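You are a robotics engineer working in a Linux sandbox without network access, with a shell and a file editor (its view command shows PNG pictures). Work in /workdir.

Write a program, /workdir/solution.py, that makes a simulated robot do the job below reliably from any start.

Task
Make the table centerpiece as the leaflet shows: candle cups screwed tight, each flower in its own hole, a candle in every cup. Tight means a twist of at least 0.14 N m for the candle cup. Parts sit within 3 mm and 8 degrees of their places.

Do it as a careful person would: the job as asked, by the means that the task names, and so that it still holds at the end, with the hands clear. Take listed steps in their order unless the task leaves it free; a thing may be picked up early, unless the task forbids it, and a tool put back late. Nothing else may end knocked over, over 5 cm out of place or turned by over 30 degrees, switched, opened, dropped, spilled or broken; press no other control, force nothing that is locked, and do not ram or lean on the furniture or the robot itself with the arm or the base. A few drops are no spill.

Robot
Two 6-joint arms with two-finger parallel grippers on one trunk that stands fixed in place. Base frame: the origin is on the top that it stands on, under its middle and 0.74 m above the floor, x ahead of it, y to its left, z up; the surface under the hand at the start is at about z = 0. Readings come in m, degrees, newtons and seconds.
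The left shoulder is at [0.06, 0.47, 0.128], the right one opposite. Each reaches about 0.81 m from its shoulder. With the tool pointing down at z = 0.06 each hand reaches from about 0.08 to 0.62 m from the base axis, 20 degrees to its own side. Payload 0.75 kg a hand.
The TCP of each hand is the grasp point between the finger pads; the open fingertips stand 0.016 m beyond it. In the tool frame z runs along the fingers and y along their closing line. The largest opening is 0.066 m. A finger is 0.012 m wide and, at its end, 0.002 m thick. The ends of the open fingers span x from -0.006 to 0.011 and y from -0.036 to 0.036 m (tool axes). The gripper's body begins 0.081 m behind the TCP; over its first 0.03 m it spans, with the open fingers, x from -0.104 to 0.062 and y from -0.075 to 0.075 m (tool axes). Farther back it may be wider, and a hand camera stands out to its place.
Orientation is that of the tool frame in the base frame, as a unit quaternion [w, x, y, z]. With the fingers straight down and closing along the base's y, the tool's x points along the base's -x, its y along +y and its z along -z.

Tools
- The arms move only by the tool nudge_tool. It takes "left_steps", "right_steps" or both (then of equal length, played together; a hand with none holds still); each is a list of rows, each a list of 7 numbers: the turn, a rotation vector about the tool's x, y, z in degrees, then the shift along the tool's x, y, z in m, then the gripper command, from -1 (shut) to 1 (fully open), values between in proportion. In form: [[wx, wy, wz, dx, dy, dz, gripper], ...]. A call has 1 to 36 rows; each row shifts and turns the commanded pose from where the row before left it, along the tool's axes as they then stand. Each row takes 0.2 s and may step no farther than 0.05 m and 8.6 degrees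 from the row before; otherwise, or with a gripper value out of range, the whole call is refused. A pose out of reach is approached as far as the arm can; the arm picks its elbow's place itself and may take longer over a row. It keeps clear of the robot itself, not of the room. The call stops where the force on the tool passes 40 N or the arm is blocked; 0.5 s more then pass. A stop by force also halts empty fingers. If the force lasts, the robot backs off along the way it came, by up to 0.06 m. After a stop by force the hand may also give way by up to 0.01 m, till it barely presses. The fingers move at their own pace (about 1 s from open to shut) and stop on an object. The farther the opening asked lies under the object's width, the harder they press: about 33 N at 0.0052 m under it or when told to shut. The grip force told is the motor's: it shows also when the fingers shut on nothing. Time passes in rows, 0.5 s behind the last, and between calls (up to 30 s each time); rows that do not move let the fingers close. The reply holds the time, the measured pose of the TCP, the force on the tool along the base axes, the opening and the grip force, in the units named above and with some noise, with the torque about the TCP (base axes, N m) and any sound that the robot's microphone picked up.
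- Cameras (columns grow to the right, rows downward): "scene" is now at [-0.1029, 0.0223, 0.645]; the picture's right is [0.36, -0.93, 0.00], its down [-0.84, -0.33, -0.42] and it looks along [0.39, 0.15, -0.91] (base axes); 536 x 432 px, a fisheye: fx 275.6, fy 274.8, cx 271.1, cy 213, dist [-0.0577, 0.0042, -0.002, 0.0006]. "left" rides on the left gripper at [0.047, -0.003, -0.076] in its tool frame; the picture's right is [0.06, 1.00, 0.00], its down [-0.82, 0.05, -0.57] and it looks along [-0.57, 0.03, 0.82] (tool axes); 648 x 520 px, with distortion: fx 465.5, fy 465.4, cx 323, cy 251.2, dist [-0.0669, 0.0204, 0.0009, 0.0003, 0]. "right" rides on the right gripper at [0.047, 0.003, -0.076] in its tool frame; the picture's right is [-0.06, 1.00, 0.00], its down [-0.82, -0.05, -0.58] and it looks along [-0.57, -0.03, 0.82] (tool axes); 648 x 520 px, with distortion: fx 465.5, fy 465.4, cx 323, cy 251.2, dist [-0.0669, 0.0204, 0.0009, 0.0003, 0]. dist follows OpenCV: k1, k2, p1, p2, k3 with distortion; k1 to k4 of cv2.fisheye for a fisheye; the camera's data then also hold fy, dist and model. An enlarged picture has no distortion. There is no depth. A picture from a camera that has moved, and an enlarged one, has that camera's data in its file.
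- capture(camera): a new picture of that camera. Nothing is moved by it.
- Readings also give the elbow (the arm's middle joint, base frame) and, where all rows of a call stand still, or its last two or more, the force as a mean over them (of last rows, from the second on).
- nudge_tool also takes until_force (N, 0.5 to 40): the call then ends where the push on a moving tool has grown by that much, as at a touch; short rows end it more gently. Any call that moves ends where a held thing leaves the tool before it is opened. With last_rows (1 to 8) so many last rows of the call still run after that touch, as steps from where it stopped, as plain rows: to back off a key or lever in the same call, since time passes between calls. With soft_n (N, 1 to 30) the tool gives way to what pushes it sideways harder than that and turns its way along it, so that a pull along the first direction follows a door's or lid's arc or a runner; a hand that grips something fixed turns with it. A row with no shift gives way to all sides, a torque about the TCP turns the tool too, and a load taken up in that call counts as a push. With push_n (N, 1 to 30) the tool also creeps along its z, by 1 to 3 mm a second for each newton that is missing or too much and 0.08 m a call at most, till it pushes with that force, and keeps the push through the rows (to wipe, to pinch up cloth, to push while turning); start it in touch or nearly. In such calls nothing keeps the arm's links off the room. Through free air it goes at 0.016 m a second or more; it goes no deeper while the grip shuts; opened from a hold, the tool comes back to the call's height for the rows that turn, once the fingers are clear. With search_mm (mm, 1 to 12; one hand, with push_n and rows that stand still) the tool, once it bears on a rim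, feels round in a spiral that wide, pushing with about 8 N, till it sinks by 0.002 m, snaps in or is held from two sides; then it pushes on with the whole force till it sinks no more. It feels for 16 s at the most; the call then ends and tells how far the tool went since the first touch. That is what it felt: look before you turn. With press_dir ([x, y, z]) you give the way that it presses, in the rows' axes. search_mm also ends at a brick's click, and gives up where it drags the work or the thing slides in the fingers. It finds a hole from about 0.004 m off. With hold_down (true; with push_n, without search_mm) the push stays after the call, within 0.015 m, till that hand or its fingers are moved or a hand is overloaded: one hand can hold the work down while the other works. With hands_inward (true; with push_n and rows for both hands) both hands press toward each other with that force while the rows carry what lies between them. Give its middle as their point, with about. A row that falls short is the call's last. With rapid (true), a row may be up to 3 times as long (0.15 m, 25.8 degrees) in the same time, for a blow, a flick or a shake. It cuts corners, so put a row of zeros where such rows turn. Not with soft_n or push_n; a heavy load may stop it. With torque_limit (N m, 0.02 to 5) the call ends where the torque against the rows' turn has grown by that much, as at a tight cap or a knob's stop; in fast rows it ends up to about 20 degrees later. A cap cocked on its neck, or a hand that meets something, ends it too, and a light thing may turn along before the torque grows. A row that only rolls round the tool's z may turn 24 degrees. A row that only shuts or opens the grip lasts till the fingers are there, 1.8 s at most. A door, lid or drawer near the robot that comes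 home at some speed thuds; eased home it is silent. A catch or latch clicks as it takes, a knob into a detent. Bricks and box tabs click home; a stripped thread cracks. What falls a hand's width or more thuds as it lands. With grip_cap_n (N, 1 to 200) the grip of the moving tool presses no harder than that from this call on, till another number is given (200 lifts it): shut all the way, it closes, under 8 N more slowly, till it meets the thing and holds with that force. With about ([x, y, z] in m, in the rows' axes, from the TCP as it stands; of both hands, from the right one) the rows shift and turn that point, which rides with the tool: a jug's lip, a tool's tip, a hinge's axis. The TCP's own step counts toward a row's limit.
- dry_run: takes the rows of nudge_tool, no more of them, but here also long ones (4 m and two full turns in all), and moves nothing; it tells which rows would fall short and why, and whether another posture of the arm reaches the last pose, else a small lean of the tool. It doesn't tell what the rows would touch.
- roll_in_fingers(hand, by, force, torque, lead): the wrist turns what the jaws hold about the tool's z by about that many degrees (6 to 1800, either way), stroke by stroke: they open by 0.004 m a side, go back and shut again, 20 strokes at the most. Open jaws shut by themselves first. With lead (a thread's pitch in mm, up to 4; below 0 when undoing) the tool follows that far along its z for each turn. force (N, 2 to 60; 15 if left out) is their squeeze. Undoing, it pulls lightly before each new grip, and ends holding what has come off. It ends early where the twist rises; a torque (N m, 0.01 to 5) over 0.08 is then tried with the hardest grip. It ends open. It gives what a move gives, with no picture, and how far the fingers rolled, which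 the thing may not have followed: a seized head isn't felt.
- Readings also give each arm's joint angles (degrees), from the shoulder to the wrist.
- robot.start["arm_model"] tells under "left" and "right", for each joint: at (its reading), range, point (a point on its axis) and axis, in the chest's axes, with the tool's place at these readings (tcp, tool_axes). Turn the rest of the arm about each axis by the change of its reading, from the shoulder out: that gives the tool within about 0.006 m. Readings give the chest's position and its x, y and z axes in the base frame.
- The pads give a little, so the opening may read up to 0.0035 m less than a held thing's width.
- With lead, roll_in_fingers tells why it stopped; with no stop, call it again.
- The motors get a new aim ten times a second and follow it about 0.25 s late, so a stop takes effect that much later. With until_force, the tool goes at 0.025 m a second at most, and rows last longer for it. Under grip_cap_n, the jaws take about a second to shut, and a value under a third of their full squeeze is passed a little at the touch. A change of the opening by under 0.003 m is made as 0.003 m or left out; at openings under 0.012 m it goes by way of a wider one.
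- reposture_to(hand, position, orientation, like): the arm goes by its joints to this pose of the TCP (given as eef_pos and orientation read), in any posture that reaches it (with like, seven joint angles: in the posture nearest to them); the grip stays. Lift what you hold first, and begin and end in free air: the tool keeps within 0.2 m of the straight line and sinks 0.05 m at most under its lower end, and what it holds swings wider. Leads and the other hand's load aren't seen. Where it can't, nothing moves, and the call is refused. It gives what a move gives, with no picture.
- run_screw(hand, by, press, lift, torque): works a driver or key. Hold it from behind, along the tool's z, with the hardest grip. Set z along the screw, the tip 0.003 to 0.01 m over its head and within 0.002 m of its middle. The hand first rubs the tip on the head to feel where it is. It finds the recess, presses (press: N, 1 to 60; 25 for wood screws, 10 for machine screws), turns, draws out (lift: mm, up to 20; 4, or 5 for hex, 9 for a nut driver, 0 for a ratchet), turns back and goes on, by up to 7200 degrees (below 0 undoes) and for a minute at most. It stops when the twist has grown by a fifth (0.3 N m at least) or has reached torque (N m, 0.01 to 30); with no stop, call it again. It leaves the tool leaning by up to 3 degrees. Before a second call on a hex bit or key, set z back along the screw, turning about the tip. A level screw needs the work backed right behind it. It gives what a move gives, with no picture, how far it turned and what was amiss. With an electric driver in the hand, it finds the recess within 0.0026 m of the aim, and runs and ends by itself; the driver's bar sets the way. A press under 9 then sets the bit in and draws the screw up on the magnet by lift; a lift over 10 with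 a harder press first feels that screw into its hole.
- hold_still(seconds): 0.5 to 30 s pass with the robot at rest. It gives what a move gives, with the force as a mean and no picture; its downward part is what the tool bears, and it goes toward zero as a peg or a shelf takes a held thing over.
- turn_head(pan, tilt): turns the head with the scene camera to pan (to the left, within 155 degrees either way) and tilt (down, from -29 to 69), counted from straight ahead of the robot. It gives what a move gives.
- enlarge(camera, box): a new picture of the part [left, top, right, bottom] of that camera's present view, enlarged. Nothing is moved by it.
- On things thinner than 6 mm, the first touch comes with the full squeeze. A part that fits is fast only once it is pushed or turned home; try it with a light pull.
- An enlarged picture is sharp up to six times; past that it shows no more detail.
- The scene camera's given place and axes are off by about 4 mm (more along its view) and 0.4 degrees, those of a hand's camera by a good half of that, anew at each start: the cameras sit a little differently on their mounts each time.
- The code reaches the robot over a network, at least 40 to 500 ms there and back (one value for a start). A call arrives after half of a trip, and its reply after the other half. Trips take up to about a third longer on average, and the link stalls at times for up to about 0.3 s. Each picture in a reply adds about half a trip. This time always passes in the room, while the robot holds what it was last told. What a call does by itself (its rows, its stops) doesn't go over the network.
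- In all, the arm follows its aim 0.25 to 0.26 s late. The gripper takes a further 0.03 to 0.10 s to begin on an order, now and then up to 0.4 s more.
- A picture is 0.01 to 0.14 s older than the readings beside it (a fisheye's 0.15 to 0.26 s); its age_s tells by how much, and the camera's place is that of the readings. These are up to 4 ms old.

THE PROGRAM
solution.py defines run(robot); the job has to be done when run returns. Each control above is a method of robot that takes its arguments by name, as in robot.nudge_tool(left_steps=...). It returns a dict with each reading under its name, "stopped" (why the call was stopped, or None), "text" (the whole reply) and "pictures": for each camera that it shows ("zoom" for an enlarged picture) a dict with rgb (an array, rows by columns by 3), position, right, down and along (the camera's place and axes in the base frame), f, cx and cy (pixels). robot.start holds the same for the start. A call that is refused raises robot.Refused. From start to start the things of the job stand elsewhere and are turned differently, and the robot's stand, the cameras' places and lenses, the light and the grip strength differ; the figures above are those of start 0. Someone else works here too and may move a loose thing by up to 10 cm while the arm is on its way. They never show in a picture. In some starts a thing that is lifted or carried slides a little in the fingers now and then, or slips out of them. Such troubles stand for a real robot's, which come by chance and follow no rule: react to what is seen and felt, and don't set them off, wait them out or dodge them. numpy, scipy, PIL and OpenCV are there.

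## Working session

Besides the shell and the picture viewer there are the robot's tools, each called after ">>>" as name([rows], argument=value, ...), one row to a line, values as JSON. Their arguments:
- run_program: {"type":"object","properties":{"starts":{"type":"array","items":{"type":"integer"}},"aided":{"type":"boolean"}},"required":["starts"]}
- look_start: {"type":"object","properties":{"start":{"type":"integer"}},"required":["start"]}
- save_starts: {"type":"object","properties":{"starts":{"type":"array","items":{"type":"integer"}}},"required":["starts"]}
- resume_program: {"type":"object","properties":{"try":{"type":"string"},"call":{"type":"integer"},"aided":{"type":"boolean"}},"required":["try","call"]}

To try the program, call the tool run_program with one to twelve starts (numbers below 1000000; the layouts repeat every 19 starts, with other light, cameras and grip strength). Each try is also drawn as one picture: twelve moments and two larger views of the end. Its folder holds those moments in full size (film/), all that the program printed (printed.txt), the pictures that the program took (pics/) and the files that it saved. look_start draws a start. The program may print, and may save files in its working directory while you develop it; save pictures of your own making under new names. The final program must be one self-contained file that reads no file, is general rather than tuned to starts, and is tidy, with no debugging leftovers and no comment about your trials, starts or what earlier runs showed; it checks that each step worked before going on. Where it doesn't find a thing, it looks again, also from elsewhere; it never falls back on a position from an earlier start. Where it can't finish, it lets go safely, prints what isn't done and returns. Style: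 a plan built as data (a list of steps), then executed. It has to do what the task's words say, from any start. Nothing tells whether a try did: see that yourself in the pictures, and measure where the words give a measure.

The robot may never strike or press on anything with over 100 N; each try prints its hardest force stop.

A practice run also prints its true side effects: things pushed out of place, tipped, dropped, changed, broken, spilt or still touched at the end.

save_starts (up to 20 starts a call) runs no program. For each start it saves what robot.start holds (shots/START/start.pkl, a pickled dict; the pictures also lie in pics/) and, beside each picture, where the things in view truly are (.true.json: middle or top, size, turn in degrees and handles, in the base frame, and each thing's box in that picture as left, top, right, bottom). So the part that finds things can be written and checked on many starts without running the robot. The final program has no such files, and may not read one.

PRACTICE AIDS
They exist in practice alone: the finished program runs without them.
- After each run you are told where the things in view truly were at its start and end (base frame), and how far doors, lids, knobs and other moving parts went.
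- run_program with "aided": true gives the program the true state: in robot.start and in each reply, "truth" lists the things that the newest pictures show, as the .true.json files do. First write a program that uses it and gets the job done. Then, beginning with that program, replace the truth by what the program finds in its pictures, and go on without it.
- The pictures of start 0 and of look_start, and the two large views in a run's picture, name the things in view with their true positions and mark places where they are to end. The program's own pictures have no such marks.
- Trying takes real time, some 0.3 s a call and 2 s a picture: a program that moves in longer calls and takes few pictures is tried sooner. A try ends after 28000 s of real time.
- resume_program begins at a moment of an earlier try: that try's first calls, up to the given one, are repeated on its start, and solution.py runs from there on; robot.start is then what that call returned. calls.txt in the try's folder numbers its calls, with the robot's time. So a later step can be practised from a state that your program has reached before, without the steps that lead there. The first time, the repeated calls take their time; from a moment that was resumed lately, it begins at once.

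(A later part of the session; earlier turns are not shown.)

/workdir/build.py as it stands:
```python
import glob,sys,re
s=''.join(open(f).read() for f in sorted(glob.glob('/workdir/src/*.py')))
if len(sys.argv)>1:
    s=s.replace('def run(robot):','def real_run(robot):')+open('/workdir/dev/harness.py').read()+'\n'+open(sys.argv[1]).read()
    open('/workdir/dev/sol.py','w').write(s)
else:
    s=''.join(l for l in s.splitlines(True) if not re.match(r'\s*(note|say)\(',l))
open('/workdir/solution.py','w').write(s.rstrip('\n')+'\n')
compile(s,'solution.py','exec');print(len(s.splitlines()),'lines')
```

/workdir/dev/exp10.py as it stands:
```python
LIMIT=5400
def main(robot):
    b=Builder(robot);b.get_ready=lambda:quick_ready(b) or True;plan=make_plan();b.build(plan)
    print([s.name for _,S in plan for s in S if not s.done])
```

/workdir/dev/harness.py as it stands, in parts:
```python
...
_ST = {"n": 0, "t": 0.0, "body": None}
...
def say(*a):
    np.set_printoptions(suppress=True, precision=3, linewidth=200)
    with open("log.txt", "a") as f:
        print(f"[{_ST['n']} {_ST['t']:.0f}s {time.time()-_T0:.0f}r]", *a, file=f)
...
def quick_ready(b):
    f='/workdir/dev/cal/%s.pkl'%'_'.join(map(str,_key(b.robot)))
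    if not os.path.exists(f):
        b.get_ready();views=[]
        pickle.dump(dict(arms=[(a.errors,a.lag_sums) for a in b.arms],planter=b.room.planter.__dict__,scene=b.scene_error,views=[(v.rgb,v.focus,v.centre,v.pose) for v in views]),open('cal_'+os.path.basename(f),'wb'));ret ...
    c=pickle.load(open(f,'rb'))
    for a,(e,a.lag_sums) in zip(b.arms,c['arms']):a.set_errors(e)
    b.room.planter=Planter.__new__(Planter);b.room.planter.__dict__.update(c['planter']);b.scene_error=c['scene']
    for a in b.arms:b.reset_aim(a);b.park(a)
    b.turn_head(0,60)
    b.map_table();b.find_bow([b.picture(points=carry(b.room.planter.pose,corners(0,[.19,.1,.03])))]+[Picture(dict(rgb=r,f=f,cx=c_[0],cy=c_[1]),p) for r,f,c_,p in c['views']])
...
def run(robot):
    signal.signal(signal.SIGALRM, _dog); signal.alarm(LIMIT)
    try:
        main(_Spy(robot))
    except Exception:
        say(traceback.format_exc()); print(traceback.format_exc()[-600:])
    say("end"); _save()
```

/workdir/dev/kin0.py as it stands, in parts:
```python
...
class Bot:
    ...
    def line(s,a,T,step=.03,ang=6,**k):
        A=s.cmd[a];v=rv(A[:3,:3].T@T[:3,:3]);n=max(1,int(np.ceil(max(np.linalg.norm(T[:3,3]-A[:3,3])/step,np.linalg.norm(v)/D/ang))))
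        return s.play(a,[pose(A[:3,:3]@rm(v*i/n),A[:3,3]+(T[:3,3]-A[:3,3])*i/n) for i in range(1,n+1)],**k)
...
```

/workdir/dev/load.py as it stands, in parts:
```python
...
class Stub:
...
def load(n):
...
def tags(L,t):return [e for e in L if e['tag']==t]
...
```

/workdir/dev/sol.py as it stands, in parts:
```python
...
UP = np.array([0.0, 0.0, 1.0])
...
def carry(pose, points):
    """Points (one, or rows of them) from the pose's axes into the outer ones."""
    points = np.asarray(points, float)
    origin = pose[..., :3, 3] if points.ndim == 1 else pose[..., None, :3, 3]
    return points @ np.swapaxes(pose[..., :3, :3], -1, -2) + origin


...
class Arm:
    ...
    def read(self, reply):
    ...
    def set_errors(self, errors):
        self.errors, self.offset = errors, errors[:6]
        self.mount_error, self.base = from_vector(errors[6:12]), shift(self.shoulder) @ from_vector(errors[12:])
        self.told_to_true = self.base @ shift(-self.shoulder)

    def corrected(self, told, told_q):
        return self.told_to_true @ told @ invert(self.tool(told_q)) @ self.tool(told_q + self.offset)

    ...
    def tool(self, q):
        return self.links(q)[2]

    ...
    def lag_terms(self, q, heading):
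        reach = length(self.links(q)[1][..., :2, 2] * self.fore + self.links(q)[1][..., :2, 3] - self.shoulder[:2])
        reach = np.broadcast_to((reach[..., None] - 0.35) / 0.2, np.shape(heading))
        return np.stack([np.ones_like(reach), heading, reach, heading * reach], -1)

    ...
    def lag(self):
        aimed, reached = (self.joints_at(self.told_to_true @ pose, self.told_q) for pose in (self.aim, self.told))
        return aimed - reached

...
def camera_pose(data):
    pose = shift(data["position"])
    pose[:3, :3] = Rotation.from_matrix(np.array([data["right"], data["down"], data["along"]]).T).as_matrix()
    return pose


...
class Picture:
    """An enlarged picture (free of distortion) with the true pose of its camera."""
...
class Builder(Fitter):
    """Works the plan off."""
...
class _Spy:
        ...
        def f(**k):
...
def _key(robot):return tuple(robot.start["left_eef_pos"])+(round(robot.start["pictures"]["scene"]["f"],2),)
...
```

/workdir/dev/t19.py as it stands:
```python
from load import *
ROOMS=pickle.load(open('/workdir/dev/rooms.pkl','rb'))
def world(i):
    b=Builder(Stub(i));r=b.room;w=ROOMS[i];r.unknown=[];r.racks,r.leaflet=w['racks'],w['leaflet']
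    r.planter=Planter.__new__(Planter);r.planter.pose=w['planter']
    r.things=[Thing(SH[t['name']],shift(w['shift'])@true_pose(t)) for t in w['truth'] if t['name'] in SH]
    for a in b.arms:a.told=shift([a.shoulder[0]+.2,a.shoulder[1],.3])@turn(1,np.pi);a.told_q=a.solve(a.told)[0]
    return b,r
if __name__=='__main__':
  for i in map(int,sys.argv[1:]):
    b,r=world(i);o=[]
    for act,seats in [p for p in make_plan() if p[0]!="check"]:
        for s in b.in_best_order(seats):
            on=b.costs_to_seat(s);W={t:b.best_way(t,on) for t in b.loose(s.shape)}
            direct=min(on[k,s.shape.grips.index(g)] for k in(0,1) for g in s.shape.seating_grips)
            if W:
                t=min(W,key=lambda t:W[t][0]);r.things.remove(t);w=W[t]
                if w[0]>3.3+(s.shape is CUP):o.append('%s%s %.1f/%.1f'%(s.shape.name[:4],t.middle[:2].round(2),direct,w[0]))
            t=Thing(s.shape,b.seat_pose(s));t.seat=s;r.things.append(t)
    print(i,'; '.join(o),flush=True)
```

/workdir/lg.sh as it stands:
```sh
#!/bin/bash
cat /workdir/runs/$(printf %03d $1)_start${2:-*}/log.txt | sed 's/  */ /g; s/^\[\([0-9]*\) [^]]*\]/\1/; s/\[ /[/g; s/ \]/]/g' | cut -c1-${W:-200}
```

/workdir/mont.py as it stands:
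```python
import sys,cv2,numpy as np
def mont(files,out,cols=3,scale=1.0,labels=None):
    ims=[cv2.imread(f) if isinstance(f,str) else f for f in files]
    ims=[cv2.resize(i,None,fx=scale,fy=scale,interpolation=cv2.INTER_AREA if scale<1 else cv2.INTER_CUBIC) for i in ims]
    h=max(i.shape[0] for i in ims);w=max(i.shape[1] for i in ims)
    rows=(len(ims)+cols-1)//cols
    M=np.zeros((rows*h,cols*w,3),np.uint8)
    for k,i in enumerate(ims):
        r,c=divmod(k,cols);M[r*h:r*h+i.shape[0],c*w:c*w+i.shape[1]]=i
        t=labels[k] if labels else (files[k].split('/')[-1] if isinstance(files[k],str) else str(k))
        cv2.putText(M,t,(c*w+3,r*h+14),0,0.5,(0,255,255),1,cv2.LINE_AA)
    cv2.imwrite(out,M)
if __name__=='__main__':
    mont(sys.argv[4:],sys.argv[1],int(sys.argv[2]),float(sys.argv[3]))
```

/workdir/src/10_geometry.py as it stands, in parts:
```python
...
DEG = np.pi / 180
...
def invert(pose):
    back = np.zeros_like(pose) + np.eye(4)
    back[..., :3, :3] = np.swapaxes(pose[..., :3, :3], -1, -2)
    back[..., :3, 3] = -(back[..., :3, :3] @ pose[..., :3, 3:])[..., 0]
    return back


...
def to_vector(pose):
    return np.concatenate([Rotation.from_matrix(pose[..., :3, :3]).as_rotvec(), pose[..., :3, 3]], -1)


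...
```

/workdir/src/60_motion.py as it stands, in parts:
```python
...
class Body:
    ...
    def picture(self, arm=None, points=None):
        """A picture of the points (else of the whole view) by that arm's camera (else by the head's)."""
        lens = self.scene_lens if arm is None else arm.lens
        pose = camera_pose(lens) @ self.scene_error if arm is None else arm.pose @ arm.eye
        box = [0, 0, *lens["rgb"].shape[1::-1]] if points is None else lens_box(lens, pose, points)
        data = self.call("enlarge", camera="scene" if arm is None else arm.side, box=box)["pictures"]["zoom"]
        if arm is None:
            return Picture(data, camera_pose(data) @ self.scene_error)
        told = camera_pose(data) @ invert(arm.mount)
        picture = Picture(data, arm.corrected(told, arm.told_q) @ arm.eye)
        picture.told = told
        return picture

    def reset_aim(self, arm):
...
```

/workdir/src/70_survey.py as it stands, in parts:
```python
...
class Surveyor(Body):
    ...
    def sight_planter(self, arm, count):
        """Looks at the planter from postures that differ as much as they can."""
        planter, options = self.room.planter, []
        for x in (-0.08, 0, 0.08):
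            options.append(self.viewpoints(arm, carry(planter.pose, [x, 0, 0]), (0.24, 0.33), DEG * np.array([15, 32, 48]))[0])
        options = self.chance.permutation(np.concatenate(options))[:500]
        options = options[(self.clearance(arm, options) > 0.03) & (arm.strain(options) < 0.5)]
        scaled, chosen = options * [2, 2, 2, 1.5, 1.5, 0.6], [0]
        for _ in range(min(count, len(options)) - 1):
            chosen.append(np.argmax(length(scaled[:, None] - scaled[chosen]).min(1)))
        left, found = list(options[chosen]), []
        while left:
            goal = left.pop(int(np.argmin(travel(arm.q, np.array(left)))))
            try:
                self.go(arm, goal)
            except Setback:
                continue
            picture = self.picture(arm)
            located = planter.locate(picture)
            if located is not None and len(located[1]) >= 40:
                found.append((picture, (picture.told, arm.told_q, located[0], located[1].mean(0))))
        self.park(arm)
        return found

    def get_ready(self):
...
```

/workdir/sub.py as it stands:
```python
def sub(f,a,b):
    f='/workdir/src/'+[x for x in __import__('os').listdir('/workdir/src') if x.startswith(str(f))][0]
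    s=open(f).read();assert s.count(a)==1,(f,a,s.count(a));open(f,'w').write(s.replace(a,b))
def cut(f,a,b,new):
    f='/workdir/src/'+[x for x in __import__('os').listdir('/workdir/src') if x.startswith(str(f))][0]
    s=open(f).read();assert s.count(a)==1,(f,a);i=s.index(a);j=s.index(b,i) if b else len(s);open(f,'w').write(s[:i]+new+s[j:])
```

View /workdir/v/a.png

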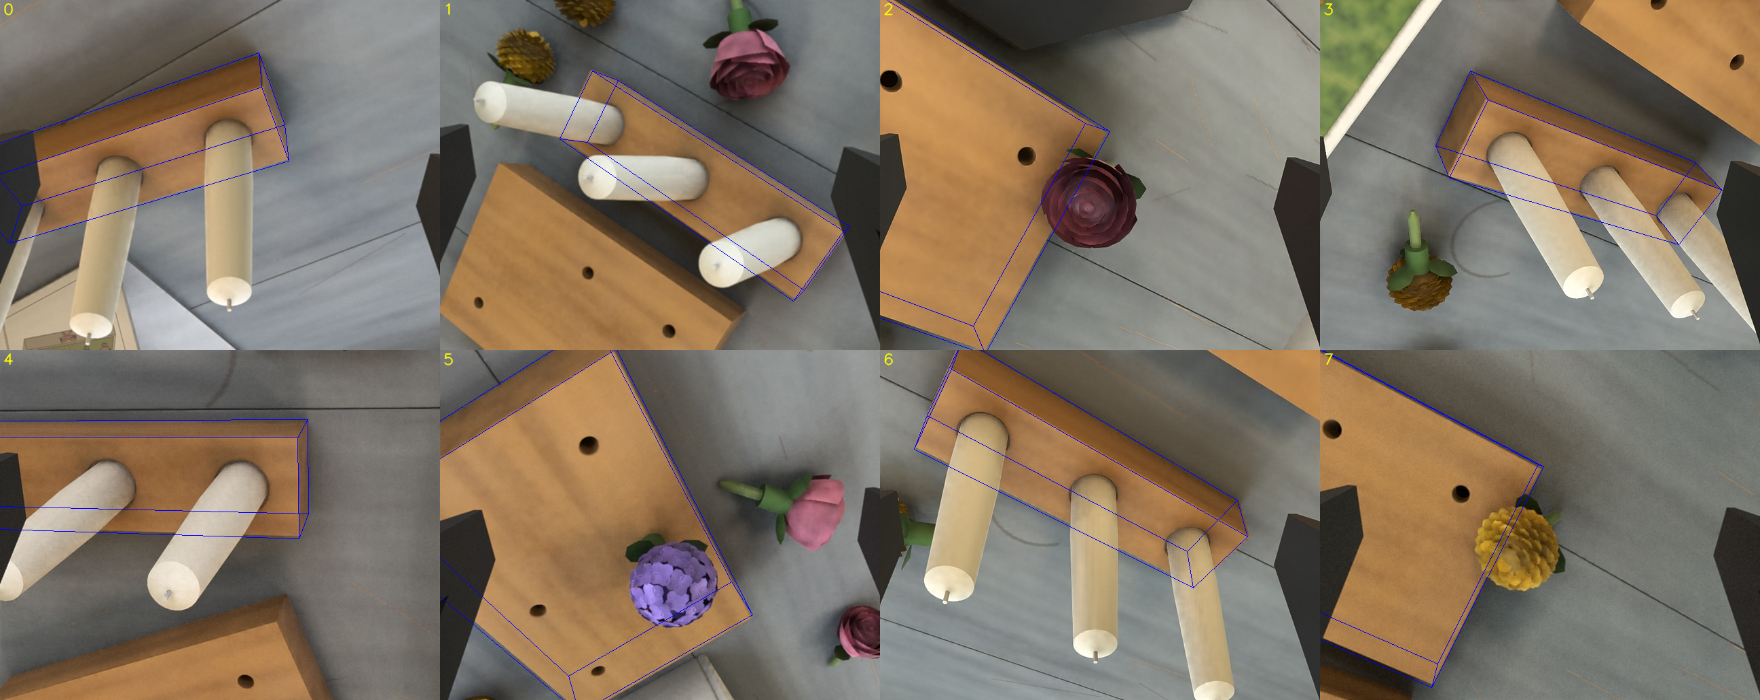

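```bash
cd /workdir; python3 - <<'E'
s=open('dev/harness.py').read()
s=s.replace('''    with open("log.txt", "a") as f:''','''    if a[0]=="SETBACK":
        _ST["set"]=_ST.get("set",0)+1
        if _ST["set"]>MAXSET:raise SystemExit
    with open("log.txt", "a") as f:''').replace("except Exception:","except (Exception,SystemExit):").replace("print(traceback.format_exc()[-600:])","print(traceback.format_exc()[-100:])")
open('dev/harness.py','w').write(s)
E
sed -i '1a MAXSET=8' dev/exp10.py; sed -i 's/^    say("leaflet".*\n//' src/50_seeing.py; sed -i '/say("leaflet"/d' src/50_seeing.py; python3 build.py dev/exp10.py
```

```text
2066 lines
```

>>> run_program(starts=[2,5,7,14], aided=true)

```text
start 2: the program ran to its end; ended at 1553 s after 824 calls; force stops 0; side effects: none; picture: runs/027_start2/film.png
truly, at the start (base frame, m): moss planter middle [0.36, -0.03, 0.028], turned -90.0 degrees; rose pick middle [0.227, 0.1, 0.013], turned 157.0 degrees; marigold pick middle [0.203, -0.169, 0.019], turned 41.0 degrees; hydrangea pick middle [0.222, -0.029, 0.02], turned 38.0 degrees; marigold pick middle [0.483, -0.101, 0.019], turned -73.0 degrees; rose pick middle [0.544, -0.253, 0.013], turned 158.0 degrees; rose pick middle [0.066, 0.167, 0.013], turned 16.0 degrees; hydrangea pick middle [0.386, -0.501, 0.02], turned -116.0 degrees; marigold pick middle [0.309, 0.455, 0.019], turned -30.0 degrees; hydrangea pick middle [0.179, -0.28, 0.02], turned -21.0 degrees; rose pick middle [0.198, -0.488, 0.013], turned 10.0 degrees; taper candle middle [0.49, 0.359, 0.071], turned -100.0 degrees; taper candle middle [0.48, 0.3, 0.071], turned -100.0 degrees; taper candle middle [0.47, 0.24, 0.071], turned -100.0 degrees; candle cup middle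 [0.41, -0.252, 0.02], turned -90.0 degrees; candle cup middle [0.525, -0.354, 0.02], turned 30.0 degrees
truly, at the end (base frame, m): moss planter middle [0.359, -0.031, 0.028], turned -90.0 degrees; rose pick middle [0.41, 0.105, 0.056], turned -117.0 degrees; marigold pick middle [0.203, -0.169, 0.019], turned 41.0 degrees; hydrangea pick middle [0.222, -0.029, 0.02], turned 38.0 degrees; marigold pick middle [0.483, -0.101, 0.019], turned -73.0 degrees; rose pick middle [0.408, -0.167, 0.056], turned 74.0 degrees; rose pick middle [0.31, 0.105, 0.056], turned -134.0 degrees; hydrangea pick middle [0.386, -0.501, 0.02], turned -116.0 degrees; marigold pick middle [0.309, 0.455, 0.019], turned -30.0 degrees; hydrangea pick middle [0.179, -0.28, 0.02], turned -21.0 degrees; rose pick middle [0.198, -0.488, 0.013], turned 10.0 degrees; taper candle middle [0.49, 0.359, 0.071], turned -100.0 degrees; taper candle middle [0.48, 0.3, 0.071], turned -100.0 degrees; taper candle middle [0.47, 0.24, 0.071], turned -100.0 degrees; candle cup middle [0.359, 0.071, 0.066], turned -34.0 degrees; candle cup middle [0.359, -0.031, 0.066], turned -147.0 degrees
 say
    if _ST["set"]>MAXSET:raise SystemExit
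                         ^^^^^^^^^^^^^^^^
SystemExit

start 5: the program ran to its end; ended at 1351 s after 740 calls; force stops 0; side effects: none; picture: runs/027_start5/film.png
truly, at the start (base frame, m): moss planter middle [0.353, 0.031, 0.028], turned -89.0 degrees; rose pick middle [0.524, 0.277, 0.013], turned -147.0 degrees; marigold pick middle [0.208, -0.12, 0.019], turned 159.0 degrees; hydrangea pick middle [0.497, 0.148, 0.02], turned 86.0 degrees; marigold pick middle [0.352, 0.281, 0.018], turned 15.0 degrees; rose pick middle [0.223, -0.223, 0.013], turned -13.0 degrees; rose pick middle [0.15, 0.069, 0.013], turned -7.0 degrees; hydrangea pick middle [0.559, -0.208, 0.02], turned -111.0 degrees; marigold pick middle [0.347, 0.5, 0.019], turned -47.0 degrees; hydrangea pick middle [0.549, -0.315, 0.02], turned 24.0 degrees; rose pick middle [0.454, -0.218, 0.013], turned -166.0 degrees; taper candle middle [0.41, 0.408, 0.071], turned -90.0 degrees; taper candle middle [0.41, 0.348, 0.071], turned -90.0 degrees; taper candle middle [0.411, 0.288, 0.071], turned -90.0 degrees; candle cup middle [0.123, -0.329, 0.02], turned -6.0 degrees; candle cup middle [0.139, -0.201, 0.02], turned -3.0 degrees
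truly, at the end (base frame, m): moss planter middle [0.353, 0.031, 0.028], turned -89.0 degrees; rose pick middle [0.405, -0.104, 0.056], turned 163.0 degrees; marigold pick middle [0.208, -0.12, 0.019], turned 159.0 degrees; hydrangea pick middle [0.497, 0.148, 0.02], turned 86.0 degrees; marigold pick middle [0.352, 0.281, 0.018], turned 15.0 degrees; rose pick middle [0.221, -0.223, 0.013], turned -13.0 degrees; rose pick middle [0.301, 0.166, 0.056], turned 60.0 degrees; hydrangea pick middle [0.559, -0.208, 0.02], turned -111.0 degrees; marigold pick middle [0.347, 0.5, 0.019], turned -47.0 degrees; rose pick middle [0.401, 0.167, 0.056], turned -137.0 degrees; taper candle middle [0.41, 0.408, 0.071], turned -90.0 degrees; taper candle middle [0.41, 0.348, 0.071], turned -90.0 degrees; taper candle middle [0.411, 0.288, 0.071], turned -90.0 degrees; candle cup middle [0.355, -0.071, 0.066], turned 88.0 degrees; candle cup middle [0.352, 0.133, 0.066], turned 6.0 degrees; candle cup middle [0.353, 0.031, 0.066], turned 171.0 degrees
 say
    if _ST["set"]>MAXSET:raise SystemExit
                         ^^^^^^^^^^^^^^^^
SystemExit

start 7: the program ran to its end; ended at 1250 s after 628 calls; force stops 0; side effects: posy rose is still touched; picture: runs/027_start7/film.png
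truly, at the start (base frame, m): moss planter middle [0.348, -0.028, 0.028], turned -2.0 degrees; rose pick middle [0.296, 0.518, 0.013], turned -168.0 degrees; marigold pick middle [0.461, -0.231, 0.019], turned -85.0 degrees; hydrangea pick middle [0.408, 0.109, 0.02], turned -100.0 degrees; marigold pick middle [0.266, 0.17, 0.019], turned 40.0 degrees; rose pick middle [0.077, -0.079, 0.013], turned 107.0 degrees; rose pick middle [0.144, 0.19, 0.013], turned 82.0 degrees; hydrangea pick middle [0.195, -0.189, 0.019], turned 61.0 degrees; marigold pick middle [0.521, 0.281, 0.019], turned 20.0 degrees; hydrangea pick middle [0.139, -0.303, 0.02], turned 142.0 degrees; rose pick middle [0.334, -0.487, 0.034], turned 131.0 degrees; taper candle middle [0.447, 0.408, 0.071], turned -93.0 degrees; taper candle middle [0.445, 0.348, 0.071], turned -93.0 degrees; taper candle middle [0.442, 0.288, 0.071], turned -93.0 degrees; candle cup middle [0.42, -0.365, 0.02], turned -164.0 degrees; candle cup middle [0.582, -0.379, 0.02], turned 172.0 degrees
truly, at the end (base frame, m): moss planter middle [0.347, -0.029, 0.028], turned -2.0 degrees; rose pick middle [0.296, 0.518, 0.013], turned -168.0 degrees; marigold pick middle [0.461, -0.231, 0.019], turned -85.0 degrees; hydrangea pick middle [0.408, 0.109, 0.02], turned -100.0 degrees; marigold pick middle [0.266, 0.17, 0.019], turned 40.0 degrees; rose pick middle [0.077, -0.079, 0.013], turned 107.0 degrees; rose pick middle [0.485, -0.078, 0.118], turned -60.0 degrees; hydrangea pick middle [0.195, -0.189, 0.019], turned 61.0 degrees; marigold pick middle [0.521, 0.281, 0.019], turned 20.0 degrees; hydrangea pick middle [0.139, -0.303, 0.02], turned 142.0 degrees; rose pick middle [0.334, -0.487, 0.034], turned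 131.0 degrees; taper candle middle [0.447, 0.408, 0.071], turned -93.0 degrees; taper candle middle [0.445, 0.348, 0.071], turned -93.0 degrees; taper candle middle [0.442, 0.288, 0.071], turned -93.0 degrees; candle cup middle [0.347, -0.029, 0.066], turned -80.0 degrees; candle cup middle [0.449, -0.033, 0.066], turned -76.0 degrees
 say
    if _ST["set"]>MAXSET:raise SystemExit
                         ^^^^^^^^^^^^^^^^
SystemExit

start 14: the program ran to its end; ended at 0 s after 0 calls; force stops 0; side effects: none; picture: runs/027_start14/film.png
truly, at the start (base frame, m): moss planter middle [0.346, 0.039, 0.028], turned -93.0 degrees; rose pick middle [0.188, -0.054, 0.013], turned -149.0 degrees; marigold pick middle [0.569, -0.38, 0.019], turned -67.0 degrees; hydrangea pick middle [0.62, 0.294, 0.02], turned 128.0 degrees; marigold pick middle [0.249, 0.426, 0.04], turned 134.0 degrees; rose pick middle [0.503, -0.049, 0.013], turned 1.0 degrees; rose pick middle [0.052, 0.195, 0.013], turned 105.0 degrees; hydrangea pick middle [0.066, -0.244, 0.02], turned -89.0 degrees; marigold pick middle [0.198, 0.032, 0.019], turned 93.0 degrees; hydrangea pick middle [0.252, -0.182, 0.019], turned -70.0 degrees; rose pick middle [0.487, -0.268, 0.013], turned -68.0 degrees; taper candle middle [0.419, 0.402, 0.071], turned -91.0 degrees; taper candle middle [0.418, 0.342, 0.071], turned -91.0 degrees; taper candle middle [0.417, 0.282, 0.071], turned -91.0 degrees; candle cup middle [0.282, -0.446, 0.02], turned -108.0 degrees; candle cup middle [0.475, -0.46, 0.02], turned 156.0 degrees
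truly, at the end (base frame, m): moss planter middle [0.346, 0.039, 0.028], turned -93.0 degrees; rose pick middle [0.188, -0.054, 0.013], turned -149.0 degrees; marigold pick middle [0.569, -0.38, 0.019], turned -67.0 degrees; hydrangea pick middle [0.62, 0.294, 0.02], turned 128.0 degrees; marigold pick middle [0.249, 0.426, 0.04], turned 134.0 degrees; rose pick middle [0.503, -0.049, 0.013], turned 1.0 degrees; rose pick middle [0.052, 0.195, 0.013], turned 105.0 degrees; hydrangea pick middle [0.066, -0.244, 0.02], turned -89.0 degrees; marigold pick middle [0.198, 0.032, 0.019], turned 93.0 degrees; hydrangea pick middle [0.252, -0.182, 0.019], turned -70.0 degrees; rose pick middle [0.487, -0.268, 0.013], turned -68.0 degrees; taper candle middle [0.419, 0.402, 0.071], turned -91.0 degrees; taper candle middle [0.418, 0.342, 0.071], turned -91.0 degrees; taper candle middle [0.417, 0.282, 0.071], turned -91.0 degrees; candle cup middle [0.282, -0.446, 0.02], turned -108.0 degrees; candle cup middle [0.475, -0.46, 0.02], turned 156.0 degrees
                                    ~~~~~~~~~~~^^^
RecursionError: maximum recursion depth exceeded
```

```bash
cd /workdir; W=130 ./lg.sh 27 2 | grep -v "twist\|shut" | sed 's/TRUTH d/T/' | cut -c1-125 | head -90
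```

```text
14 bow None -3.197278911564626
14 ===== screw on candle cup stud 1
25 pick candle cup [0.408 -0.25 0.021] tilt 0 q 0.99 right 0.031 30 cost 2.25 open 0.046 T[-1.6 2.1 -0.3] tilt 0/0.1
28 hover 0.98 0.99 [0.132 1.496 -0.762]
35 measure right 1 q 0.83 True moved [0. 0.1 0.2] ang 30 w 0.0282 T[-1.9 3.5 -0.6] tilt 2/0.5
37 planter moved 0.7
38 measure right 1 q 0.86 True moved [-0. 0.4 0.1] ang 30 w 0.0282 T[-3.5 3.2 -1.] tilt 3/0.9
39 above True [0.4 0.1 13.1]
40 entered [-0.6 -0.2 4.3] [1.89 3.25 1.64]
41 down [-0.8 0.5 3.] [-1.79 -7.19 -0.9] 0.0285
49 sits stud 1 2 q 0.86 [-0.9 0.4 3.9] T[-3.1 2.8 -0.1] tilt 0/0.2
49 tighten left 0 300
53 planter moved 0.5
63 STOPPED row 3 (left hand): the torque grew by the amount asked
115 sits stud 1 2 q 0.99 [-0.3 -0.1 -0.7] T[-2.7 2.2 -0.7] tilt 0/0.3
115 ===== screw on candle cup stud 2
127 pick candle cup [0.524 -0.352 0.02] tilt 0 q 0.99 right 0.031 0 cost 0.9 open 0.046 T[-1.5 1.9 -0.6] tilt 0/0.1
130 hover 1.0 0.99 [0.277 0.521 -0.577]
138 measure right 1 q 0.91 True moved [-0. -0.5 0.1] ang -0 w 0.0294 T[-1.3 2.8 -0.7] tilt 1/0.5
140 planter moved 0.4
141 measure right 1 q 0.71 True moved [0. 1.3 0.1] ang -0 w 0.0294 T[-3. 2. -0.5] tilt 1/0.5
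150 above False [-0.3 -0.1 18.1]
151 entered [-0.2 -0.5 3.6] [2.03 4.49 3.71]
155 down [0. 0.5 2.7] [3.94 7.26 -2.99] 0.0294
163 sits stud 2 2 q 0.99 [-0.2 -0.1 2.7] T[-2.9 1.8 -0.3] tilt 0/0.1
163 tighten right 0 300
167 planter moved 0.4
199 STOPPED row 4 (right hand): the torque grew by the amount asked
210 sits stud 2 2 q 0.99 [-0.4 -0.2 0.2] T[-3.5 2.4 0.2] tilt 0/0.1
210 ===== screw on candle cup stud 3
222 pick candle cup [0.529 -0.426 0.021] tilt 0 q 0.99 right 0.031 0 cost 0.9 open 0.046 T[168.9 -395.1 -46.5] tilt 0/0.1
225 hover 1.0 0.99 [0.426 0.163 -0.61]
230 measure right 1 q 0.87 True moved [-0.4 -0.1 0.] ang -0 w 0.0282 T[169.5 -395.8 5.3] tilt 0/0.3
232 planter moved 0.3
233 measure right 1 q 0.77 True moved [-0.1 0.5 0.1] ang -0 w 0.0282 T[-4.2 -101.2 59.1] tilt 0/0.3
236 above True [-0.7 -0. 14.]
237 entered [-0.5 -0. 3.9] [2.06 2.04 5.29]
241 down [-0.6 0.2 3.1] [-3.71 -4.09 -2.39] 0.0282
249 sits stud 3 2 q 0.97 [-0.2 -0. 2.2] T[-2.5 -100.2 2.2] tilt 0/0.8
249 tighten right 0 300
253 planter moved 0.6
294 sits stud 3 2 q 0.99 [-0.3 -0.1 -0.4] T[-3.2 -99.8 -0.4] tilt 0/0.1
294 ===== put in rose hole 6
306 pick rose [0.232 0.12 0.019] tilt 70 q 0.89 right 0.025 90 cost 2.41 open 0.029 T[-3. 1.7 -0.7] tilt 71/70.5
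309 hover 0.89 0.89 [-0.556 -0.265 0.325]
319 measure right 1 q 0.73 False moved [-6.5 5.7 -7.3] ang 99 w 0.0117 T[-2.6 3.3 -1.3] tilt 83/81.0
324 measure right 2 q 0.75 True moved [-0.2 0.1 -0.6] ang 100 w 0.0117 T[-3.1 3. -0.] tilt 50/48.2
333 measure left 2 q 0.75 True moved [-1. 0.3 -1.1] ang 20 w 0.036 T[-2. 3.4 0.1] tilt 50/48.0
336 planter moved 0.1
337 pattern 0.85 [4 0]
342 measure left 2 q 0.84 True moved [-0.5 -0.7 1.7] ang 19 w 0.036 T[-2.8 2.6 -1.2] tilt 57/57.0
345 planter moved 0.2
346 pattern 0.77 [7 2]
351 measure left 2 q 0.73 True moved [-0.7 0.7 0.] ang 19 w 0.036 T[-2.9 1.6 -1.] tilt 93/93.1
354 planter moved 0.7
355 pattern 0.71 [5 -1]
360 measure left 2 q 0.79 True moved [0.7 -0.7 -0.2] ang 20 w 0.036 T[-2.9 2.4 -1.5] tilt 57/57.6
363 planter moved 0.6
364 pattern 0.74 [10 2]
369 measure left 2 q 0.68 True moved [-1.4 1.4 -0.2] ang 18 w 0.036 T[-2.4 2.6 -0.2] tilt 44/44.9
369 SETBACK the rose keeps shifting in the fingers
373 planter moved 0.2
374 pattern 0.86 [2 -3]
379 measure left 2 q 0.69 True moved [0.8 -1.2 -0.2] ang 17 w 0.036 T[-2.6 3. -0.6] tilt 73/71.3
382 planter moved 0.1
383 pattern 0.77 [6 2]
388 measure left 2 q 0.73 True moved [0. 1.1 0.1] ang 20 w 0.036 T[-2.2 2.1 -1.2] tilt 69/70.3
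391 planter moved 0.3
392 pattern 0.76 [6 -8]
397 measure left 2 q 0.81 True moved [-0.4 -0.1 0.3] ang 19 w 0.0357 T[-1.9 1.8 -0.6] tilt 30/30.6
400 planter moved 0.5
401 pattern 0.82 [0 -1]
410 above False [1.7 1.7 29.8]
411 entered [-0.2 -0.3 17.4] [0.53 -0.76 2.37]
412 down [0.5 0.5 -0.7] [-0.02 -0.37 5.31] 0.0357
420 sits hole 6 2 q 0.89 [-0. 0.4 -0.4] T[-3.2 1.8 -0.4] tilt 0/0.6
420 ===== put in rose hole 1
432 pick rose [0.069 0.149 0.019] tilt 71 q 0.91 left 0.025 -90 cost 2.04 open 0.029 T[-2.6 1.4 -1.1] tilt 71/70.7
436 hover 0.96 0.91 [-0.836 0.241 0.537]
441 measure left 1 q 0.89 False moved [3.8 3.6 -7.2] ang -101 w 0.0135 T[-3.4 2.5 -1.8] tilt 83/81.6
446 measure left 2 q 0.87 True moved [1.4 0.3 -2.7] ang -104 w 0.0135 T[-2.9 1.8 -0.6] tilt 81/82.1
452 REFUSED reposture_to it found no way there; nothing moved
455 measure right 2 q 0.74 True moved [-0. 1.2 0.] ang 28 w 0.0363 T[-2.7 1.8 -1.1] tilt 81/81.8
458 planter moved 0.9
459 pattern 0.89 [0 -7]
464 measure right 2 q 0.79 True moved [0.2 -0.5 0.] ang 27 w 0.0363 T[-3.2 2.3 -0.9] tilt 53/52.8
467 planter moved 0.8
468 pattern 0.85 [0 -4]
473 measure right 2 q 0.65 True moved [-0.2 0.3 -0.4] ang 26 w 0.0363 T[-3.3 1.7 -0.6] tilt 96/94.3
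476 planter moved 0.3
```

```bash
cd /workdir/dev; python3 - <<'E'
from t19 import *
L,P=load('27_2');b,r=world(2)
c=pickle.load(open('/workdir/dev/cal/%s.pkl'%'_'.join(map(str,__import__('sol')._key(b.robot))),'rb'))
for a,(e,_) in zip(b.arms,c['arms']):a.set_errors(e)
for e in tags(L,'pic'):
    if 330<=e['n']<=365 and e['cam']!='scene':
        k=e['cam']=='right';a=b.arms[k];d=to_vector(invert(a.tool(e['arms'][k][0]))@e['pose']@invert(a.eye))
        print(e['n'],e['cam'],(d[:3]/DEG).round(2),(d[3:]*1e3).round(2))
E
for s in 5 7; do W=150 ../lg.sh 27 $s | grep "SETB\|STOP\|REFUS\|LOST\|SOUND\|push\|NO MOSS\|put down" | head -14; done;  W=150 ../lg.sh 27 2 | grep "twist" | head -24 | cut -c1-100
```

```text
332 left [-0.06  0.    0.13] [ 0.82 -0.51 -0.75]
333 right [-0.12  0.01 -0.15] [ 0.4  -0.12 -0.66]
336 left [-0.07 -0.05  0.05] [ 0.55  0.26 -0.24]
337 left [-0.07 -0.05  0.06] [ 0.68  0.26 -0.29]
341 left [-0.1   0.04  0.02] [ 0.78 -1.08 -0.22]
342 right [ 0.05 -0.02  0.03] [-0.06  0.01 -0.67]
345 left [ 0.01 -0.04  0.  ] [ 0.23  0.07 -0.15]
346 left [ 0.01 -0.01 -0.  ] [0.39 0.   0.04]
350 left [0.01 0.01 0.04] [ 0.42 -0.67 -0.58]
351 right [-0.1  -0.04 -0.09] [ 0.75  0.39 -0.67]
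354 left [ 0.04 -0.01  0.04] [0.57 0.02 0.1 ]
355 left [ 0.04 -0.02  0.05] [ 0.39 -0.05  0.26]
359 left [-0.1   0.15  0.14] [ 0.6  -1.29 -0.38]
360 right [-0.1  -0.04  0.05] [-0.39  0.22 -0.66]
363 left [-0.01 -0.    0.  ] [ 0.21  0.12 -0.26]
364 left [-0.01  0.01 -0.  ] [ 0.36  0.12 -0.3 ]
80 STOPPED row 8 (left hand): the torque grew by the amount asked
108 STOPPED row 11 (left hand): the torque grew by the amount asked
208 STOPPED row 12 (left hand): the torque grew by the amount asked
241 SETBACK the candle cup is not where it seemed to be
256 SETBACK the candle cup is not where it seemed to be
273 SETBACK the candle cup is not where it seemed to be
301 SETBACK the candle cup is not where it seemed to be
318 SETBACK the candle cup is not where it seemed to be
417 STOPPED row 5 (right hand): the torque grew by the amount asked
424 STOPPED row 10 (right hand): the torque grew by the amount asked
536 REFUSED reposture_to it found no way there; nothing moved
663 SETBACK the rose keeps shifting in the fingers
692 push [0.286 -0.303 -0.] [0.027 -0.002 0.] right [0.21 -0.285 0.034] cost -0.3397979967116469
713 SETBACK the rose is not where it seemed to be
100 STOPPED row 6 (left hand): the torque grew by the amount asked
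128 SETBACK the candle cup has been moved
190 SETBACK the fingers missed the candle cup
248 STOPPED row 3 (right hand): the torque grew by the amount asked
297 SETBACK the candle cup did not go in
330 SETBACK the candle cup did not go in
332 SETBACK no free spot was found for the candle cup
435 STOPPED row 10 (right hand): the torque grew by the amount asked
489 REFUSED reposture_to it found no way there; nothing moved
528 SETBACK the rose keeps shifting in the fingers
574 SETBACK the rose keeps shifting in the fingers
576 SETBACK no free spot was found for the rose
 say("SETBACK", setback if isinstance(setback, Setback) else traceback.format_exc())
41 twist 90 tz 0.02 [-0.8 0.5 3.] 0.0285 
63 twist 14 tz -0.03 [0.4 -0.1 2.] 0.0282 
65 twist 17 tz 0.09 [0.4 -0.1 2.1] 0.0282 
66 twist 20 tz 0.03 [0.5 -0. 2.2] 0.0282 
67 twist 23 tz 0.01 [0.5 -0. 2.1] 0.0282 
68 twist 26 tz 0.03 [0.6 0. 2.2] 0.0282 
69 twist 116 tz 0.03 [1.2 -0.3 2.3] 0.0282 
70 twist 206 tz 0.11 [0.3 -0.9 1.7] 0.0282 
71 twist 296 tz 0.03 [0.1 -0.3 1.6] 0.0282 
72 twist 300 tz 0.04 [-0.2 -0.3 1.4] 0.0282 
80 twist 90 tz 0.04 [0.5 0.6 1.5] 0.0294 
81 twist 180 tz 0.03 [-0.5 -0.3 1.2] 0.0282 
82 twist 270 tz 0.01 [0.6 0.9 1.] 0.0282 
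83 twist 300 tz 0.05 [1.4 0.6 1.1] 0.0282 
91 twist 90 tz 0.03 [0.7 0. 1.6] 0.0294 
92 twist 180 tz 0.05 [0.6 -0.7 1.4] 0.0294 
93 twist 270 tz 0.06 [0.3 -0.1 1.] 0.0294 
94 twist 300 tz 0.01 [0.1 -0.2 0.9] 0.0291 
102 twist 90 tz 0.16 [0.3 0.4 1.3] 0.0294 
103 twist 93 tz 0.17 [0.5 0.4 1.3] 0.0294 
104 twist 96 tz 0.26 [0.6 0.4 1.2] 0.0294 
105 twist 99 tz 0.24 [0.6 0.4 1.3] 0.0294 
107 twist 102 tz 0.28 [0.5 0.5 1.2] 0.0294 ((-33.0, 0, 0.046), ([0.36, -0.03], -90.0))
152 twist 90 tz 0.07 [-0.9 -1.1 3.4] 0.0294 
```

```bash
cd /workdir; python3 - <<'E'
from sub import *
sub(60,'''        told = camera_pose(data) @ invert(arm.mount)
        picture = Picture(data, arm.corrected(told, arm.told_q) @ arm.eye)
        picture.told = told
        return picture
''','''        arm.told = camera_pose(data) @ invert(arm.mount)
        return Picture(data, arm.pose @ arm.eye)
''')
sub(70,'(picture.told, arm.told_q','(arm.told, arm.told_q')
E
python3 - <<'E'
s=open('/workdir/dev/harness.py').read()
s=s.replace("b.get_ready();views=[]","Surveyor.get_ready(b);views=[]");open('/workdir/dev/harness.py','w').write(s)
E
W=140 ./lg.sh 27 5 | grep -v "twist\|shut" | sed 's/TRUTH d/T/' | awk '$1>=226 && $1<=345 || $1>=680 && $1<=740' | cut -c1-130;  W=140 ./lg.sh 27 7 | grep -v "twist" | sed 's/TRUTH d/T/' | awk '$1>=115 && $1<=195 || $1>=265 && $1<=345'
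```

```text
241 SETBACK the candle cup is not where it seemed to be
256 SETBACK the candle cup is not where it seemed to be
273 SETBACK the candle cup is not where it seemed to be
301 SETBACK the candle cup is not where it seemed to be
318 SETBACK the candle cup is not where it seemed to be
680 sits hole 10 2 q 0.88 [-0.2 0.5 -0.3] T[-6.7 -4.1 -0.3] tilt 0/0.1
680 ===== put in rose hole 5
692 push [0.286 -0.303 -0.] [0.027 -0.002 0.] right [0.21 -0.285 0.034] cost -0.3397979967116469
713 SETBACK the rose is not where it seemed to be
726 SETBACK the rose is not where it seemed to be
739 Traceback (most recent call last):
739 end
125 pick candle cup [0.419 -0.365 0.021] tilt 0 q 0.99 right 0.031 0 cost 0.92 open 0.046 T[-0.5 0.2 0.1] tilt 0/0.1
128 hover 0.0 0.99 [0. 0. 0.]
128 SETBACK the candle cup has been moved
141 pick candle cup [0.491 -0.308 0.02] tilt 0 q 0.99 right 0.031 0 cost 0.92 open 0.046 T[-0.4 1. -1.] tilt 0/0.1
144 hover 1.0 0.99 [0.453 0.174 -0.445]
152 shut right candle cup 0.031 0 w 0.0294 off [0.688 -0.041 0.478]
154 measure right 1 q 0.92 True moved [-0.4 0.6 -0.] ang -1 w 0.0294 T[-1. 0.5 -0.8] tilt 1/0.4
156 planter moved 0.1
157 measure right 1 q 0.6 True moved [-0.1 -1.7 -0.] ang -1 w 0.0291 T[-0.6 0.9 -1.3] tilt 1/1.1
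163 above True [0.4 0.4 13.6]
164 entered [-1.7 -2. 8.4] [5.01 7.87 1.52]
168 down [0.1 0.2 2.] [7.19 11.54 -7.14] 0.0285
176 sits stud 2 2 q 0.90 [-0. 0.1 2.3] T[-0.2 1. -0.7] tilt 0/0.2
176 tighten right 0 285
179 planter moved 0.3
189 shut right candle cup 0.031 0 w 0.0406 off [0.816 -2.332 -6.459]
190 SETBACK the fingers missed the candle cup
275 pick candle cup [0.582 -0.378 0.021] tilt 0 q 0.98 right 0.031 30 cost 1.93 open 0.046 T[0.1 0.9 -0.3] tilt 0/0.1
278 hover 0.99 0.98 [1.024 -0.025 -0.751]
284 shut right candle cup 0.031 30 w 0.0291 off [-0.194 0.954 -0.712]
286 measure right 1 q 0.92 True moved [-0.4 0.1 0.2] ang 29 w 0.0291 T[-0.7 0.7 -0.7] tilt 0/0.2
288 planter moved 0.2
289 measure right 1 q 0.88 True moved [-0.7 -0.2 -0.] ang 29 w 0.0291 T[-0.9 0.7 -0.8] tilt 0/0.3
293 above True [0.1 0.5 13.2]
294 entered [2.1 1.7 9.1] [1.23 -0.86 10.81]
296 down [2.6 1.6 9.4] [-2.3 -7.45 2.71] 0.0285
297 SETBACK the candle cup did not go in
303 sits stud 3 2 q 0.11 [0.3 0. 1.3] T[102. -3.2 1.3] tilt 0/0.0
307 sits stud 3 2 q 0.17 [0.3 -0.3 2.3] T[102. -3.3 2.3] tilt 0/0.0
312 measure right 2 q 0.89 True moved [0.8 -0.6 -1.1] ang 33 w 0.0285 T[-0.1 -0.5 -1.6] tilt 101/101.7
316 planter moved 0.1
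317 measure right 1 q 0.85 True moved [-0.4 0.7 0.1] ang 33 w 0.0285 T[-0.4 0.3 -0.8] tilt 1/0.7
326 above True [0.6 0.3 15.7]
327 entered [1.1 1.3 9.8] [5.13 3.06 1.83]
329 down [1.3 1.6 9.9] [-1.57 -7.51 2.65] 0.0285
330 SETBACK the candle cup did not go in
332 SETBACK no free spot was found for the candle cup
338 sits stud 3 2 q 0.11 [0.4 0.1 0.9] T[102. -3.1 0.9] tilt 0/0.0
342 sits stud 3 2 q 0.17 [0.3 -0.2 1.9] T[102. -3.4 1.9] tilt 0/0.0
```

```bash
cd /workdir/dev; cat > t28.py <<'E'
from t19 import *
import sol
d=sys.argv[1];L,P=load(d);b,r=world(int(d.split('_')[1])%19)
b=Builder(Stub(int(d.split('_')[1])))
c=pickle.load(open('/workdir/dev/cal/%s.pkl'%'_'.join(map(str,sol._key(b.robot))),'rb'))
for a,(e,_) in zip(b.arms,c['arms']):a.set_errors(e)
for rg in sys.argv[2:]:
  lo,hi=map(int,rg.split('-'))
  for e in tags(L,'follow'):
    if lo<=e['n']<=hi:
        a=b.arms[e['side']=='right'];T=lambda q:carry(a.tool(q),UP*.03);f=lambda v,n=1:' '.join('%5.*f'%(n,x) for x in v)
        print(e['n'],'want',f((T(e['goal'])-T(e['q0']))*1e3),'| err',f((T(e['q'])-T(e['goal']))*1e3),'| dq',f((e['goal']-e['q0'])[:5]/DEG,2),'| eq',f((e['q']-e['goal'])[:5]/DEG,2),'| lag',f(e['lag'][:5]/DEG))
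  print('q',(e['q']/DEG).round())
E
python3 t28.py 27_7 179-188 289-294 321-327 | sed 's/   */ /g'
```

```text
180 want 1.4 -1.2 -34.7 | err 1.5 2.8 2.0 | dq -0.16 -0.15 6.88 0.01 -6.86 | eq -0.12 0.44 -1.16 0.35 0.37 | lag -0.1 -0.6 0.7 -0.0 -0.6
181 want -1.7 -2.7 -3.8 | err -0.3 -0.8 -4.1 | dq 0.00 0.00 0.73 0.00 0.00 | eq 0.02 -0.04 0.86 -0.07 -0.72 | lag -0.1 -0.6 -0.2 0.1 0.1
182 want 0.3 0.5 6.1 | err -0.4 -1.8 -4.5 | dq 0.00 -0.66 0.00 0.00 0.00 | eq -0.07 0.51 -0.04 0.02 0.35 | lag -0.1 -3.0 -0.1 0.0 -0.2
183 want 0.6 2.0 4.3 | err -0.6 -0.0 -0.6 | dq 0.00 -0.46 0.00 0.14 -0.39 | eq -0.03 0.16 -0.17 0.20 0.25 | lag -0.0 -3.2 0.1 -0.0 -0.5
184 want 0.7 -0.1 -22.3 | err 1.0 0.3 -1.3 | dq 0.23 0.63 3.16 -0.63 -3.82 | eq -0.04 0.20 -0.10 -0.05 -0.14 | lag 0.2 -0.4 0.2 0.0 -0.4
185 want -1.0 -0.4 0.0 | err -0.8 -0.4 -2.2 | dq 0.00 0.00 0.00 0.16 0.21 | eq 0.09 0.15 0.16 -0.11 -0.03 | lag 0.1 -0.5 -0.0 0.3 0.3
186 want 0.8 0.3 3.5 | err 0.3 1.5 4.0 | dq 0.00 0.00 -0.67 -0.13 0.61 | eq 0.01 -0.04 -0.71 0.11 0.49 | lag 0.1 -0.5 -0.4 -0.1 -0.1
187 want -0.3 -1.5 -4.0 | err 1.2 2.6 3.6 | dq 0.00 0.00 0.77 -0.13 -0.54 | eq -0.00 0.05 -0.78 0.09 0.18 | lag 0.1 -0.6 0.4 -0.2 -0.4
188 want -1.3 -2.7 -3.4 | err -0.2 -2.7 -6.6 | dq 0.00 0.00 0.65 -0.08 0.00 | eq -0.01 0.17 0.99 -0.28 -0.62 | lag 0.1 -0.7 -0.6 0.1 0.2
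q [43. 33. 63. -1. 63. -0.]
290 want -0.4 -1.5 -42.2 | err -1.2 0.8 0.3 | dq -0.03 0.22 7.74 1.08 -7.39 | eq 0.10 -0.15 0.26 0.13 -0.18 | lag -0.0 -0.1 -0.8 0.4 0.2
291 want 1.2 -0.9 -2.1 | err -0.3 0.3 -2.5 | dq -0.26 0.27 0.00 0.37 0.00 | eq -0.00 0.24 0.06 0.16 -0.10 | lag -0.0 -0.4 -0.8 0.2 0.3
292 want 0.6 -0.1 0.7 | err -0.5 0.1 -0.8 | dq -0.17 0.00 0.00 0.39 0.00 | eq 0.17 0.02 -0.02 -0.39 0.00 | lag -0.2 -0.4 -0.8 0.6 0.3
293 want 0.6 -0.1 0.7 | err -0.0 0.3 0.2 | dq -0.16 0.00 0.00 0.37 0.00 | eq -0.11 0.11 -0.10 0.38 0.12 | lag -0.1 -0.5 -0.7 0.2 0.2
294 want -0.3 -0.4 -9.4 | err 2.2 1.6 5.2 | dq 0.44 0.05 1.33 -1.03 -1.68 | eq -0.20 0.24 -1.23 0.40 0.77 | lag 0.3 -0.5 0.7 -0.4 -0.7
q [43. 33. 63. -1. 63. -0.]
321 want -0.4 0.6 0.5 | err 0.1 -1.0 -2.0 | dq 0.00 0.00 0.00 0.24 0.00 | eq -0.07 0.06 0.23 -0.01 -0.11 | lag 0.0 -0.6 -0.5 0.5 0.1
322 want 0.3 1.0 1.9 | err -1.5 0.7 -1.3 | dq -0.22 0.00 0.00 0.92 0.00 | eq 0.12 0.03 0.22 0.11 -0.11 | lag -0.2 -0.6 -0.7 0.3 0.2
323 want 1.4 -0.7 3.0 | err 0.9 -1.5 -1.8 | dq 0.00 0.00 -0.78 -0.65 0.62 | eq -0.14 0.01 0.28 -0.06 -0.19 | lag -0.0 -0.6 -1.3 0.1 0.5
324 want -0.9 1.5 1.2 | err 0.8 -0.5 0.2 | dq 0.00 0.00 0.00 0.57 0.00 | eq -0.02 0.07 -0.27 -0.30 0.17 | lag 0.0 -0.7 -1.0 0.5 0.3
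325 want -0.8 0.7 -0.0 | err 0.8 0.4 2.1 | dq 0.10 0.00 0.00 0.00 0.00 | eq -0.07 0.02 -0.37 0.11 0.24 | lag 0.2 -0.7 -0.7 0.4 0.1
326 want -1.0 -0.4 -2.0 | err 0.5 0.3 1.0 | dq 0.31 0.00 0.00 -0.93 0.00 | eq 0.04 0.01 -0.23 -0.17 0.06 | lag 0.1 -0.7 -0.4 0.2 0.0
327 want -0.6 -0.0 -11.8 | err 1.1 1.2 5.9 | dq 0.62 -0.37 2.49 -1.07 -3.02 | eq -0.07 0.04 -1.09 0.07 0.87 | lag 0.2 -2.6 0.7 -0.0 -0.9
q [43. 33. 63. -1. 63. -0.]
```

```bash
cd /workdir/dev; cat > t29.py <<'E'
from load import *
E=[]
for d in sys.argv[1:]:
    L,P=load(d);E+=[e for e in tags(L,'follow') if e['known']]
q0=np.array([e['q0'] for e in E])/DEG;q=np.array([e['q'] for e in E])/DEG;lag=np.array([e['lag'] for e in E])/DEG;x=q+lag-q0
a=Builder(Stub(2)).arms[0];reach=a.lag_terms(q*DEG,np.zeros_like(q))[:,0,2]*.2+.35
ims=[]
for j in(1,2,4):
  for lo,hi in((0,.3),(.3,.42),(.42,.5),(.5,1)):
    im=np.full((300,460,3),255,np.uint8);m=(reach>lo)&(reach<=hi)
    X=lambda v:int(230+np.clip(np.sign(v)*min(abs(v),4)+np.sign(v)*np.log(max(abs(v)/4,1))*.8,-7,7)*32);Y=lambda v:int(120-v*50)
    for v in(-4,-2,0,2,4):cv2.line(im,(X(v),0),(X(v),300),(200,200,200) if v else (100,100,100))
    for v in(-3,-2,-1,0,1,2):cv2.line(im,(0,Y(v)),(460,Y(v)),(200,200,200) if v else (100,100,100))
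    for u,v,e in zip(x[m,j],lag[m,j],np.array(E)[m]):cv2.circle(im,(X(u),Y(v)),2,(0,0,255) if e['rows']==1 else (255,0,0),-1)
    cv2.putText(im,'j%d reach %.2f-%.2f'%(j+1,lo,hi),(30,15),0,.5,(0,0,0));ims.append(im)
mont(ims,'/workdir/v/a.png',4)
E
python3 t29.py 27_2 27_5 27_7
```

```text
(no output)
```

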